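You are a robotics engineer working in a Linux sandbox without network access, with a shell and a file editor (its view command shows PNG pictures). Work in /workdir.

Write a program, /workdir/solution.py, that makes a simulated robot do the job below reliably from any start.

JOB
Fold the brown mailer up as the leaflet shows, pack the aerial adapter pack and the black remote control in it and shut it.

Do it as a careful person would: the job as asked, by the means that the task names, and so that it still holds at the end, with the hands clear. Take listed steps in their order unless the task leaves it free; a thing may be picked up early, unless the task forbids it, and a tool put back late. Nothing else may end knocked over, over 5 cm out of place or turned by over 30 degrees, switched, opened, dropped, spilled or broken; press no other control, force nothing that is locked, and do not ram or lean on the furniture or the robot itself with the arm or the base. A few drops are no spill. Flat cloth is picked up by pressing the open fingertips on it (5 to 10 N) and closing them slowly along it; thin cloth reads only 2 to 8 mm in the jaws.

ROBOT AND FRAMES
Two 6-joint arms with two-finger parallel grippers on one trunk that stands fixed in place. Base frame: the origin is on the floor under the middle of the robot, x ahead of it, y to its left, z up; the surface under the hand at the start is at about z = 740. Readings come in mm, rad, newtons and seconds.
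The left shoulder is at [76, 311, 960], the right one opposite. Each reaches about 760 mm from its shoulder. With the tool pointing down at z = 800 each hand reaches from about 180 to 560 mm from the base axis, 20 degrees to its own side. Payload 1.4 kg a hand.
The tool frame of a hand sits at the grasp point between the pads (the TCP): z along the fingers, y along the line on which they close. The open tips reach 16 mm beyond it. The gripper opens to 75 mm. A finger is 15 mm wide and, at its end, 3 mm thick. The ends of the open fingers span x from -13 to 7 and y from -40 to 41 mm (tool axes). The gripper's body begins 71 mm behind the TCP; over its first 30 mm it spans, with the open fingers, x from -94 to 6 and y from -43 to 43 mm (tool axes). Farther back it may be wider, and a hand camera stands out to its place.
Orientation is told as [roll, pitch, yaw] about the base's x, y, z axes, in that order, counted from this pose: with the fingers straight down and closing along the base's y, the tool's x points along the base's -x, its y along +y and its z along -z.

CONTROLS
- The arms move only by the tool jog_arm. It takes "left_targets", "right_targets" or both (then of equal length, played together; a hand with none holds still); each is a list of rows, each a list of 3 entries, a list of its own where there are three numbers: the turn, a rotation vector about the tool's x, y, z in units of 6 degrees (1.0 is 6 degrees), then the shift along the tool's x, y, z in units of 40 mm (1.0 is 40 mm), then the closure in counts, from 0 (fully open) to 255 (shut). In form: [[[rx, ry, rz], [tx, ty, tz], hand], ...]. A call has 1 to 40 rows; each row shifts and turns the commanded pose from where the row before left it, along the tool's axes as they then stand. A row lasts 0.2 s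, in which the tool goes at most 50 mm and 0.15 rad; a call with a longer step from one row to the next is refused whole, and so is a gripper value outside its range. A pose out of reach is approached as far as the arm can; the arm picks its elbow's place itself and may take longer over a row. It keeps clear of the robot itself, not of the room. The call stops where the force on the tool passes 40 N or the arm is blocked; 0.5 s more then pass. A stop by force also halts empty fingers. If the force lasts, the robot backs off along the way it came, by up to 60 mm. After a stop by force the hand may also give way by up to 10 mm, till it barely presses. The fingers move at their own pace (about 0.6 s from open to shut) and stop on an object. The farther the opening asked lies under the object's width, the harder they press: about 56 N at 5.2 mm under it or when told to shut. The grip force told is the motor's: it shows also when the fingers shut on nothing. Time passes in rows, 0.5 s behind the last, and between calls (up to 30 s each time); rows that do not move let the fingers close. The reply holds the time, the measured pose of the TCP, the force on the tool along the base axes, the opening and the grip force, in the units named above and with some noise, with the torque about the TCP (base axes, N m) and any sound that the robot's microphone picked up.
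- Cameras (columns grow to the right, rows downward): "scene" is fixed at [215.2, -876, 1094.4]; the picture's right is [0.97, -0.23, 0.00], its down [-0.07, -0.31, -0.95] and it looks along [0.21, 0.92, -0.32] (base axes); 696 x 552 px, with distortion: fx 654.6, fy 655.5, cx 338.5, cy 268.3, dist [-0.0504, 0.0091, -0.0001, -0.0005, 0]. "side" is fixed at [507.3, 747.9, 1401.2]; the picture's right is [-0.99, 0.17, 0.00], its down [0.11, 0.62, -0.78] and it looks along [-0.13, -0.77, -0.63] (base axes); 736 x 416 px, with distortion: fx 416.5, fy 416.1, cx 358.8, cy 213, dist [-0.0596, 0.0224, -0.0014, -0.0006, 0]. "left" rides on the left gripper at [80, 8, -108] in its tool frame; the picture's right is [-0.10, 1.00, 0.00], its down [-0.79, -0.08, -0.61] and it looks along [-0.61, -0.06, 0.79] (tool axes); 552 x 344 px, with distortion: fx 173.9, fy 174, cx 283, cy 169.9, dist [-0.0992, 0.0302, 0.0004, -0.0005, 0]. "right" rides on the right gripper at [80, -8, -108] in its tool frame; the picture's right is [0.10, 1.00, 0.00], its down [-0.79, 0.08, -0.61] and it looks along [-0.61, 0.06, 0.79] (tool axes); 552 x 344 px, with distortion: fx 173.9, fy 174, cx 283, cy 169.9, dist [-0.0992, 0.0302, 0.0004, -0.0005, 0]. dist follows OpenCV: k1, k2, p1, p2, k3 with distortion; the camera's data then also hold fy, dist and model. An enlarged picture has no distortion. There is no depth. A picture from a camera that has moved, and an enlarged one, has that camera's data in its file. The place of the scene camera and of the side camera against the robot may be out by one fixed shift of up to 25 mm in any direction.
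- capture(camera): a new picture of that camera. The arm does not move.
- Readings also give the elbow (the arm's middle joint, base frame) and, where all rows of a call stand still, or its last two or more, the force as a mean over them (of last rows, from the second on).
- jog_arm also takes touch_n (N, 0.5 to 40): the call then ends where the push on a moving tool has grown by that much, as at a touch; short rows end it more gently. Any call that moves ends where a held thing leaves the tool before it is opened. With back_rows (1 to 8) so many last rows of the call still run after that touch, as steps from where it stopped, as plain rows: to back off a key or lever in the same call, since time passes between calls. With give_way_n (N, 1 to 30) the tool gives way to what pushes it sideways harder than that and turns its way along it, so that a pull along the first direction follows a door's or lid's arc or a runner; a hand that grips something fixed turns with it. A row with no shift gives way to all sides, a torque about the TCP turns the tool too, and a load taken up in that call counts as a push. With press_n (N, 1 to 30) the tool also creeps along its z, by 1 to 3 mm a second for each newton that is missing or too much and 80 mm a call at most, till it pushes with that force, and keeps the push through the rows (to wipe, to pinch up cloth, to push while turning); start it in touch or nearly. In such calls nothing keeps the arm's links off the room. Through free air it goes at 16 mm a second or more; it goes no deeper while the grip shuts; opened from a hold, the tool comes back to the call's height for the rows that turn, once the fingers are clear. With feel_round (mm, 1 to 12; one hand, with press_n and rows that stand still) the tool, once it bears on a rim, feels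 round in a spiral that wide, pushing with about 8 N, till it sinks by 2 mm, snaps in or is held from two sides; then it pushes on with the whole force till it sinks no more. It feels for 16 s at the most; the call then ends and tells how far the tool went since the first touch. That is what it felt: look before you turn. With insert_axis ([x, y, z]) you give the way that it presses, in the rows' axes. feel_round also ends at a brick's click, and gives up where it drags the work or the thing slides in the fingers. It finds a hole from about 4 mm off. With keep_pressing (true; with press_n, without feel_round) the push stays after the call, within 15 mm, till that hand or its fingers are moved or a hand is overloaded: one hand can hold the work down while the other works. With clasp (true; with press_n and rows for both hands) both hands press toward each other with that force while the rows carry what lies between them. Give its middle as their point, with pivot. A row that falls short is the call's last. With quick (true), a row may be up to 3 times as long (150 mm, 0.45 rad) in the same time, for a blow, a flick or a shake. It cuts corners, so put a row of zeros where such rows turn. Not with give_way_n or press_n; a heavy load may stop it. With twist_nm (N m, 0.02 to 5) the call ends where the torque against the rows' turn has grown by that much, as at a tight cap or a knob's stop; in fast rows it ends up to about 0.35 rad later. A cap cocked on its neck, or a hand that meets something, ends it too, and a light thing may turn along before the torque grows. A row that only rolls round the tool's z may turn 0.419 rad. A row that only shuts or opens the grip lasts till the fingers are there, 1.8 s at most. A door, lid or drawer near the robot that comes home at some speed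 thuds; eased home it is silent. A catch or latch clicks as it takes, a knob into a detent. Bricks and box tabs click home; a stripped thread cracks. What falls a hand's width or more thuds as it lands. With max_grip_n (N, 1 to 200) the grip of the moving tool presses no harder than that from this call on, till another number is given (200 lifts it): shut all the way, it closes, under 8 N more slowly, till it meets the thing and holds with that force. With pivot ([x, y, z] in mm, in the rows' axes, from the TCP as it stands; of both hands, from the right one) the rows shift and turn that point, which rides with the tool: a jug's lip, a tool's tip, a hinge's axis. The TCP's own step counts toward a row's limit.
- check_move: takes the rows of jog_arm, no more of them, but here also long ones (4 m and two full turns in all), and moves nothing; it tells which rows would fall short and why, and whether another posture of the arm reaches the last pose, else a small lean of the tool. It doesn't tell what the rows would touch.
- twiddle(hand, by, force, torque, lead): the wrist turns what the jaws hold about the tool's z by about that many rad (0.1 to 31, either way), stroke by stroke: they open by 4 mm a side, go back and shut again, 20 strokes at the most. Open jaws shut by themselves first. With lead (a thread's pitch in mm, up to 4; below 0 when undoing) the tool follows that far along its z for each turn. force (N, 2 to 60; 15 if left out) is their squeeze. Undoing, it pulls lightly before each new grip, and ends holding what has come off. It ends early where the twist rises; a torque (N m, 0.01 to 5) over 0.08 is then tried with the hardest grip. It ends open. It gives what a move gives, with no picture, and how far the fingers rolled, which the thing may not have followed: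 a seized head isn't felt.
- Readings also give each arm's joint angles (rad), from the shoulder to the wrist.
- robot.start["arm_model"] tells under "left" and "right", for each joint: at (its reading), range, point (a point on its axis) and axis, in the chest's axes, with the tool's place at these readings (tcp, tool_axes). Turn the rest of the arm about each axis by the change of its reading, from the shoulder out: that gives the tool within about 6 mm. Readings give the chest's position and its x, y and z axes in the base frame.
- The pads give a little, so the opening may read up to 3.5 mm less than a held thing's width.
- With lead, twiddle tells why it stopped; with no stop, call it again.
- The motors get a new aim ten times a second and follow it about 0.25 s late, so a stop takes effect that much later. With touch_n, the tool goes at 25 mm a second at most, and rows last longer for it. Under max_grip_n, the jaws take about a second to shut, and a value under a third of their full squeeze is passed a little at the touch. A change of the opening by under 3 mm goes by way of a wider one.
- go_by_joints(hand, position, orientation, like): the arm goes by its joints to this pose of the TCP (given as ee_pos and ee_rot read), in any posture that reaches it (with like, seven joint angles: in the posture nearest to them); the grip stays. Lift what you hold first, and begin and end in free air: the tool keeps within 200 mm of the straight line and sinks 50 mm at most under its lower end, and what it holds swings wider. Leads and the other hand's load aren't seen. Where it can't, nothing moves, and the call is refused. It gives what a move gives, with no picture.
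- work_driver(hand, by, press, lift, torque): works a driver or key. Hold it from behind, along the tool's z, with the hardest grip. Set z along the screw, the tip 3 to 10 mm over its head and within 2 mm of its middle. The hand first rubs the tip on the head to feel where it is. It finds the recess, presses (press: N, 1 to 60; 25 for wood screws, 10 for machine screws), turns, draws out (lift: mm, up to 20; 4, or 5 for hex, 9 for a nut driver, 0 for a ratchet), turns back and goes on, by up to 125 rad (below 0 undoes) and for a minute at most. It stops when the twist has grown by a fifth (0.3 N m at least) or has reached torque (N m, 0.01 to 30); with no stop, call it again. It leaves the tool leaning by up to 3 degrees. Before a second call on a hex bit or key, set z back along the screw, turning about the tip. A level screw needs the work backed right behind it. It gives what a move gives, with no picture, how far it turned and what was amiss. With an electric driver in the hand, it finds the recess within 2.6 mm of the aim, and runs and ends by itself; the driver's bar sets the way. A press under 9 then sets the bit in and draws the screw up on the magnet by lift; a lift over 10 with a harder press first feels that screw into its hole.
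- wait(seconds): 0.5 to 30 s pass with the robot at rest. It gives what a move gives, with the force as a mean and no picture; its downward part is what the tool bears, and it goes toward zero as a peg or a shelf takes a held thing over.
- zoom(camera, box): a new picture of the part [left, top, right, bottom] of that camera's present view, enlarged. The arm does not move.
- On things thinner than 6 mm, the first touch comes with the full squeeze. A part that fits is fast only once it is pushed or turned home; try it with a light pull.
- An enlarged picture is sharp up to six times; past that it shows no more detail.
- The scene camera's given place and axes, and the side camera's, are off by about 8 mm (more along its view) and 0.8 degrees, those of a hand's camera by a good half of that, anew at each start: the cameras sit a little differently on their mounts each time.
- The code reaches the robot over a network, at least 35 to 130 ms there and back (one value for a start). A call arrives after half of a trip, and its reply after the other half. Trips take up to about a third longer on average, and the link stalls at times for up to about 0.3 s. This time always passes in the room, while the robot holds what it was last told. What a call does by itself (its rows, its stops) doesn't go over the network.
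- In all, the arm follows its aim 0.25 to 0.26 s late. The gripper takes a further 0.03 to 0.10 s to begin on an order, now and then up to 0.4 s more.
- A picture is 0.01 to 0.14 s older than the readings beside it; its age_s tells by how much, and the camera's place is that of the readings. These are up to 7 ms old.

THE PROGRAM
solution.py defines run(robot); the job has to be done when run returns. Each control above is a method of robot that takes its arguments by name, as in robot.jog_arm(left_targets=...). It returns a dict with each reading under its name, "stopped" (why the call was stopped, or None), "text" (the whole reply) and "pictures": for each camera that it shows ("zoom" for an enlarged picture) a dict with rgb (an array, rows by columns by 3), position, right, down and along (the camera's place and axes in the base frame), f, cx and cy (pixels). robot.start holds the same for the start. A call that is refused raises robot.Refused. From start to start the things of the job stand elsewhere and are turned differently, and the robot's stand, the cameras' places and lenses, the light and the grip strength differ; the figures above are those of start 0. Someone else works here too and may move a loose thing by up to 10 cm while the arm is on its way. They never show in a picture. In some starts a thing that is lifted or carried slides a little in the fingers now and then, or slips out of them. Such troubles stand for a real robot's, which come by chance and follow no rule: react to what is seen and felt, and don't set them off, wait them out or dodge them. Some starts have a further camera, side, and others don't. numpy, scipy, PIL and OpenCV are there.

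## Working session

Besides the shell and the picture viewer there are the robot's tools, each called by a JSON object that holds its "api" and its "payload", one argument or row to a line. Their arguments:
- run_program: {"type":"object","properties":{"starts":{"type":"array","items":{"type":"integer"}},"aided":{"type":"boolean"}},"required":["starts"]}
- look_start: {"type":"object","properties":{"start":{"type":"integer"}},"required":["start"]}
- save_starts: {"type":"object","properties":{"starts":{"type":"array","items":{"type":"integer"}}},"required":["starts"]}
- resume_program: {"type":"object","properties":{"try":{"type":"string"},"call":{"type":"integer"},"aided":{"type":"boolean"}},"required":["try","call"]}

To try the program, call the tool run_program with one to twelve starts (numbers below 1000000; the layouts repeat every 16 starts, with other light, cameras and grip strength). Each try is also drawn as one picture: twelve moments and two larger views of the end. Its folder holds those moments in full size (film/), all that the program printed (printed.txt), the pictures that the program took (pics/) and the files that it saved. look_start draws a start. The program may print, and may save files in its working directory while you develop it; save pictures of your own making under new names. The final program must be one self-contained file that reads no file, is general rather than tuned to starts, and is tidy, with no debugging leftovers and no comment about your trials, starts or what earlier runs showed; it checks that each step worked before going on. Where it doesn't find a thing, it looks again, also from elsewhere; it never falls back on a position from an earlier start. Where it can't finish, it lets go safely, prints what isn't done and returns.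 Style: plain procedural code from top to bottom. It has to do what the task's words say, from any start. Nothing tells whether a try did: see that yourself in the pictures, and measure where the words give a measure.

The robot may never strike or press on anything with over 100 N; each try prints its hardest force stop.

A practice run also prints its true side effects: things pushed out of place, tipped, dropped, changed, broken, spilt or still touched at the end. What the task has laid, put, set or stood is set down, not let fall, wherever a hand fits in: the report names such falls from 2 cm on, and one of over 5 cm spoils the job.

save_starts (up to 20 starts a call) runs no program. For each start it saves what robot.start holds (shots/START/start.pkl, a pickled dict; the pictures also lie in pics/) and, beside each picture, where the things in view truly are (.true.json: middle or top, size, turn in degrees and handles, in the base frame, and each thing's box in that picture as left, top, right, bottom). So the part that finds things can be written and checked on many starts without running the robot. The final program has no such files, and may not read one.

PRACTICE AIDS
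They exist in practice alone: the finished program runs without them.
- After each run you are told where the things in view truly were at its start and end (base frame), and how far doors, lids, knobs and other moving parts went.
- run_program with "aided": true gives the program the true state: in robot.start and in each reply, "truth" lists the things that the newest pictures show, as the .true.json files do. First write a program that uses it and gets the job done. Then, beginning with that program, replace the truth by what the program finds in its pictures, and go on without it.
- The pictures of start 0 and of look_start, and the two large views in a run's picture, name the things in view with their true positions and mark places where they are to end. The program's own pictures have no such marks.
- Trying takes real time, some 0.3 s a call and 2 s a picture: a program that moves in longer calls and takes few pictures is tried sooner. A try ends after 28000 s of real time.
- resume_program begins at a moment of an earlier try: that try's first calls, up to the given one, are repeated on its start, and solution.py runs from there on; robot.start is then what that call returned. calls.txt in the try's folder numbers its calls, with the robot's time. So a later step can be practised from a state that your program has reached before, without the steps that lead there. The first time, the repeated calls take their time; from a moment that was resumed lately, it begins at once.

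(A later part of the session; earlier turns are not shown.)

```bash
cd /workdir && ls && wc -l src/*.py w/dev.py w/f1.py solution.py && cat w/build.sh && cat w/f1.py && cat w/dev.py
```

```text
__pycache__
pics
runs
shots
solution.py
src
src_bak_0330
src_bak_077
src_bak_082
start0
w
   186 src/a_geom.py
   202 src/b_motion.py
   426 src/c_vision.py
   137 src/d_steps.py
   247 src/e_fold.py
   141 src/f_pack.py
   112 src/g_shut.py
   127 src/h_job.py
   127 w/dev.py
     2 w/f1.py
  1707 solution.py
  3414 total
#!/bin/bash
# usage: build.sh main.py   -> solution.py = src/[a-y]_*.py + main
cd /workdir; cat src/[a-y]_*.py "$@" > solution.py; python3 -m py_compile solution.py && echo built
def main(robot):
    real_run(Counted(robot))

# ---- dev helpers
import pickle, time, os
np.set_printoptions(precision=1, suppress=True, linewidth=200)
SHORT={'front wall':'front','back wall':'back','lid':'lid','tuck flap':'tuck'}
for a_,b_ in (('right','+'),('left','-')):
    SHORT.update({a_+' front ear':'front ear'+b_,a_+' back ear':'back ear'+b_,a_+' outer wall':'outer'+b_,a_+' wall top':'top'+b_,a_+' inner wall':'inner'+b_,a_+' lid wing':'wing'+b_})
def t_angles(r=None):
    r=r or S['last']
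    return {SHORT[t['name'][13:]]:t['now'] for t in r.get('truth',[]) if 'now' in t}
def t_box(r=None):
    r=r or S['last']
    for t in r.get('truth',[]):
        if t['name']=='brown mailer': return frame(rot_z(t['yaw']),[t['centre'][0],t['centre'][1],740]),t
    return None,None
def snap(cam="scene",r=190,c=(0,20,40)):
    p=S['robot'].start['pictures'].get(cam) or pickle.load(open('/workdir/shots/%d/start.pkl'%(int(os.getcwd().split('start')[-1])%16 if 'start' in os.getcwd() else 15),'rb'))['pictures'][cam]
    x=project(p,apply(inv(camera_pose(p))@S['box'],[c]))[0]
    d=np.linalg.norm(apply(S['box'],c)-p['position']);k=r*p['f']/d
    H,W=p['rgb'].shape[:2]
    b=[int(max(0,x[0]-k)),int(max(0,x[1]-k*H/W)),int(min(W,x[0]+k)),int(min(H,x[1]+k*H/W))]
    return S['robot'].zoom(camera=cam,box=b)['pictures']['zoom']
class Counted:
    def __init__(s,robot,n=0): s.r=robot;s.n=n;s.start=robot.start;s.Refused=robot.Refused
    def __getattr__(s,k):
        def f(**a):
            s.n+=1
            return getattr(s.r,k)(**a)
        return f
def mark(name):
    pickle.dump(({k:v for k,v in S.items() if k!='robot'},S['robot'].n,S['robot'].start),open(f'mark_{name}.pkl','wb'))
    say(f'MARK {name} call {S["robot"].n}')
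def restore(robot,run,name,resync=False):
    import glob
    d,n,start=pickle.load(open(glob.glob(f'/workdir/runs/{run}*/mark_{name}.pkl')[0],'rb'))
    S.clear();S.update(d);S.setdefault('clicks',0);S['robot']=Counted(robot,n);S['robot'].start=start
    S['last']=robot.start if 'left_ee_pos' in robot.start else S['robot'].wait(seconds=0.5)
    if resync:
        for h in HANDS: S['aim'][h]=read_pose(S['last'],h);S['q'][h]=read_joints(S['last'],h)
    return S['robot']
LOG=[]
PREV={}
def note(t,want=None):
    r=S['last'];B=S['box'];o=f"{t} t={r['time_s']:.0f}"
    if r['stopped']:o+=' STOP '+str(r['stopped'])[:90]
    for k,v in r.items():
        if 'out of reach' in k or 'sound' in k or 'hear' in k: o+=f' [{k[:25]}: {v}]'
    for h in HANDS:
        w=inv(B)@where(h)
        if h in PREV and gap(PREV[h],where(h))[0]<2.5 and abs(PREV[h+'w']-r[h+'_width'])<1: continue
        PREV[h]=where(h);PREV[h+'w']=r[h+'_width']
        o+=f" {h[0].upper()}{np.round(apply(w,(0,0,16))).astype(int)}F{np.round(np.array(r[h+'_wrist_force'])@B[:3,:3]).astype(int)}w{r[h+'_width']:.0f}g{r[h+'_finger_force']:.0f}".replace('  ',' ').replace('[ ','[')
    b,t=t_box()
    if t:
        D=inv(B)@frame(p=S.get('delta',(0,0,0)))@b
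        o+=f" off{D[0,3]:.0f},{D[1,3]:.0f},{yaw_of(D):.0f},z{t['centre'][2]-741:.0f},t{t.get('tilt')} "+' '.join(f"{k.replace(' ear','E')}={v:.0f}" for k,v in sorted(t_angles().items()) if abs(v-PREV.get(k,0))>1.5);PREV.update({k:v for k,v in t_angles().items() if abs(v-PREV.get(k,0))>1.5})
    if want is not None: D=inv(want)@B;o+=f" vs wanted {D[0,3]:.0f},{D[1,3]:.0f},{yaw_of(D):.0f}"
    say(o)
def say(*a):
    with open('log.txt','a') as f: print(*a,file=f)
real_run=run
def failed(e):
    import traceback
    say('EXC',repr(e)[:200],[f'{f.name}:{f.line[:50]}' for f in traceback.extract_tb(e.__traceback__)[-3:] if f.name!='must'])
    try: note('fail');snap()
    except Exception: pass
def run(robot):
    try: main(robot)
    except Exception as e: failed(e)
    mark('end')
def close_up(hand,P,k=40):
    """zoom of the hand's camera on the base-frame point P"""
    if 'cam' not in S: S['cam']={}
    if hand not in S['cam']: S['cam'][hand]={a:b for a,b in look(hand).items() if a in('f','fy','cx','cy','dist','mount')}
    p=dict(S['cam'][hand],hand=hand,q=read_joints(S['last'],hand));x=project(p,apply(inv(camera_at(p,S['error'][hand])),[P]))[0]
    return S['robot'].zoom(camera=hand,box=[int(max(0,x[0]-k)),int(max(0,x[1]-k*.62)),int(min(552,x[0]+k)),int(min(344,x[1]+k*.62))])
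def brief(t,names,hand=None):
    r=S['last'];B=S['box'];a=t_angles();o=t+' '+' '.join(f"{n}={a.get(n,np.nan):.0f}" for n in names)
    if r['stopped']:o+=' STOP '+str(r['stopped'])[:60]
    for k,v in r.items():
        if 'out of reach' in k or 'sound' in k or 'hear' in k: o+=f' [{k[:25]}: {v}]'
    for h in ([hand] if hand else HANDS):
        o+=f" {h[0].upper()}{np.round(apply(inv(B)@where(h),(0,0,16))).astype(int)}F{np.round(np.array(r[h+'_wrist_force'])@B[:3,:3]).astype(int)}w{r[h+'_width']:.0f}"
    b,t=t_box()
    if t: D=inv(B)@b;o+=f" off{D[0,3]:.0f},{D[1,3]:.0f},{yaw_of(D):.0f},t{t.get('tilt')}"
    say(o)
def t_thing(name):
    for cam in ('side','scene'):
        for t in S['robot'].capture(camera=cam).get('truth',[]):
            if name in t['name']: return vec(*t['centre'][:2]),(t['yaw']+90*(t['size'][1]>t['size'][0])+90)%180-90,t
def absolute():
    for h in HANDS:
        A=S['aim'][h];q=np.array(S['last'][h+'_joint angles'])
        try: S['last']=S['robot'].go_by_joints(hand=h,position=A[:3,3].tolist(),orientation=Rotation.from_matrix(A[:3,:3]@DOWN).as_euler('xyz').tolist(),like=q.tolist())
        except Exception as e: say('absolute',h,str(e)[:200])
TRUTH={}
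def light_pic(p): return {k:v for k,v in p.items() if k not in('warmth','brown','light','votes','dbg')}
def look(hand):
    r=S["robot"].capture(camera=hand)
    for t in r.get('truth',[]): TRUTH[t['name']]=t
    return prepare(r["pictures"][hand], hand)
def dump(kind,label,pics,**k):
    S['nd']=S.get('nd',0)+1
    pickle.dump(dict(label=label,pics=[light_pic(p) for p in pics],truth=list(TRUTH.values()),box=S['box'],angles=dict(S['angles']),flip=S.get('flip'),S={a:S[a] for a in('chain','error','usual')},**k),open(f'd_{kind}_{S["nd"]:02d}_{label.replace(" ","_")}.pkl','wb'))
    TRUTH.clear()
USE_TRUTH=False
def seen(pics,B,angles,share,doubts):
    import inspect
    label=inspect.stack()[2].function
    r={'truth':list(TRUTH.values())};W=t_box(r)[0];a=t_angles(r);dump('box',label,pics,delta=S.get('delta'),doubts=doubts)
    o=' '.join(f"{k.replace(' ear','E')}={a.get(k,np.nan):.0f}>{v:.0f}" for k,v in angles.items() if k in (doubts or {}) or k in('back','lid'))
    if W is None: say('SEEN',label,f'at {B[0,3]:.0f},{B[1,3]:.0f},{yaw_of(B):.0f} sh{share:.2f}',o);return
    W=frame(p=S.get('delta',(0,0,0)))@W;D=inv(W)@B;P=inv(S['box'])@W
    say(f"SEEN {label} drift{P[0,3]:.0f},{P[1,3]:.0f},{yaw_of(P):.0f} at {W[0,3]:.0f},{W[1,3]:.0f},{yaw_of(W):.0f} err{D[0,3]:.0f},{D[1,3]:.0f},{yaw_of(D):.1f} sh{share:.2f}",o)
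def seen_thing(name,pics,near,label='hover',T=None):
    if label=='packed':
        D=None if T is None else inv(S['box'])@T;say('PACKED',name[:6],round(S['dbg'],2),None if T is None else f'{D[0,3]:.0f},{D[1,3]:.0f},{wrap(2*yaw_of(D)-180)/2:.0f}');return
    t=TRUTH.get(name);dump('thing',label,pics,name=name,near=near)
    if t is None: say('THING',label,name[:6],'no truth');return
    W=flat_at(*t['centre'][:2],t['yaw']+90*(t['size'][1]>t['size'][0]))
    if label!='hover':
        D=inv(frame(p=S.get('delta',(0,0,0))))@S['box'];D=inv(D)@W;say(f"THING {label} {name[:6]} at {D[0,3]:.0f},{D[1,3]:.0f},{wrap(2*yaw_of(D)-180)/2:.0f} z{t['centre'][2]-740:.0f} tilt{t['tilt']}");return
    T=spot_thing(pics,name,near);say('THING',name[:6],W[:2,3],round(S['dbg'],2),None if T is None else ((inv(W)@T)[:2,3].round(1),round(wrap(2*yaw_of(inv(W)@T))/2)))
def stage(name):
    b,t=t_box()
    if name=='placed' and t: S['delta']=(S['box'][:3,3]-b[:3,3])
    mark(name)
```

```bash
cd /workdir && cat src/h_job.py && cat w/g.sh
```

```text
# ---------------------------------------------------------------- the job


def lay_out():
    pics = survey(); note("surveyed")
    S["foot"] = max(600, leaflet_foot(pics)); dump("survey", "", pics); say("foot", S["foot"])
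    S["things"] = {name: find_thing(name, pics) for name in THINGS}
    for name in THINGS:
        if in_the_way(name):
            park(name)


def fold_back():
    s = S["flip"] = 1 if S["box"][1, 1] > 0 else -1
    folder, holder = HANDS[::s]
    S["angles"].update({"back": 90, "lid": 0, "back ear+": -35, "back ear-": -35})
    found = {"back": 0}
    for _ in range(4):
        if found["back"] < 8:
            drag_blank(flat_at(min(400, S["foot"] - 242), -83 * s, 90 * s - 90), S["foot"] - 20); stage("placed")
        if found["back"] < 35:
            lift_lid(folder, holder)
        fold_back_wall(folder, holder, found["back"])
        found = relocate({"back": range(0, 105, 10), "lid": range(0, 91, 30)})[0]
        if found["back"] > 85 and found["lid"] < 3:
            return
    if found["back"] < 78 or found["lid"] > 12:
        raise Trouble("the back wall does not stay upright")


def fold_front():
    holder, folder = HANDS[::S["flip"]]
    S["angles"].update({"front": 88, "front ear+": -25, "front ear-": -25})
    angle = 0
    for _ in range(3):
        fold_front_wall(folder, holder, angle)
        angle = relocate({"front": (0, 20, 40, 88)})[0]["front"]; stage("front")
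        if angle > 50:
            turn_lid_away(folder)
            relocate()
            return
    raise Trouble("the front wall does not stay upright")


def fold_in_ears():
    for holder, tag in zip(HANDS, "+-"):
        ears = ("front ear" + tag, "back ear" + tag)
        S["angles"].update({ear: 92 for ear in ears})
        for _ in range(3):
            put_back()
            hold_front(holder, OTHER[holder])
            fold_ears(OTHER[holder])
            let_go(holder)
            found = relocate({ear: (-30, 92) for ear in ears})[0]
            if min(found[ear] for ear in ears) > 30:
                break
        else:
            raise Trouble("the ears do not stay folded in")


def fold_sides():
    for folder, tag in zip(HANDS, "-+"):
        S["angles"].update({part + tag: 90 for part in ("outer", "top", "inner")})
        for _ in range(3):
            put_back()
            hold_front(OTHER[folder], folder)
            roll_side(folder, OTHER[folder])
            let_go(OTHER[folder])
            found = relocate({"outer" + tag: range(0, 91, 15), "top" + tag: (0, 45, 90), "inner" + tag: (0, 45, 90)})[0]; stage("side" + tag)
            if found["outer" + tag] > 80:
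                break
        else:
            raise Trouble("a side wall does not lock")


def pack_things():
    for name in THINGS:
        put_back()
        pack(name)


def shut():
    left, right = HANDS
    put_back()
    hold_lid(left)
    fold_wing(right)
    leave_wing(left)
    fold_wing(left)
    leave_wing(right); stage("wings")
    tuck_in(right, left)
    press_lid(right)
    S["angles"].update({"lid": 90, "tuck": 90, "wing+": 100, "wing-": 100})
    if relocate({"lid": range(0, 91, 10), "tuck": (45, 90)})[0]["lid"] < 80:
        raise Trouble("the lid does not stay shut")


def withdraw():
    """Sets down what a hand holds, opens both and lifts them clear."""
    for hand in HANDS:
        stay(hand)
    for hand in HANDS:
        with suppress(Trouble, S["robot"].Refused):
            if S["loaded"] == hand:
                move({hand: [raised(where(hand), TABLE + 6 - fingertip(hand)[2])]}, mm=8, touch_n=6)
                S["loaded"] = None
            jaws(hand, S["last"][hand + "_width"] + 20, 3, max_grip_n=200)
            move({hand: [where(hand) @ frame(p=(0, 0, -90))]}, mm=20)
            move({hand: [own_side(hand, 330, 330, 970)]}, mm=30)


STEPS = [("find and clear the mailer", lay_out), ("fold the back wall", fold_back), ("fold the front wall", fold_front),
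         ("fold the ears in", fold_in_ears), ("roll the side walls", fold_sides), ("pack the things", pack_things),
         ("shut the lid", shut)]


def run(robot):
    begin(robot)
    for i, (_, step) in enumerate(STEPS):
        try:
            step(); stage(step.__name__)
        except (Trouble, robot.Refused) as trouble:
            failed(trouble)
            withdraw()
            print(f"Stopped, as {trouble}. Not done: {', '.join(name for name, _ in STEPS[i:])}.")
            return
    print("The mailer is folded, packed and shut.")
#!/bin/bash
# g.sh run start 'from-regex' 'to-regex' [width]: compact part of a log
sed -n "/$3/,/$4/p" /workdir/runs/$1_start$2/log.txt | sed 's/backE/bE/g; s/frontE/fE/g; s/outer/o/g; s/inner/i/g; s/\[ */[/g; s/  */ /g; s/,z0,t0//; s/w0g[0-9]*//g' | cut -c1-${5:-170}
```

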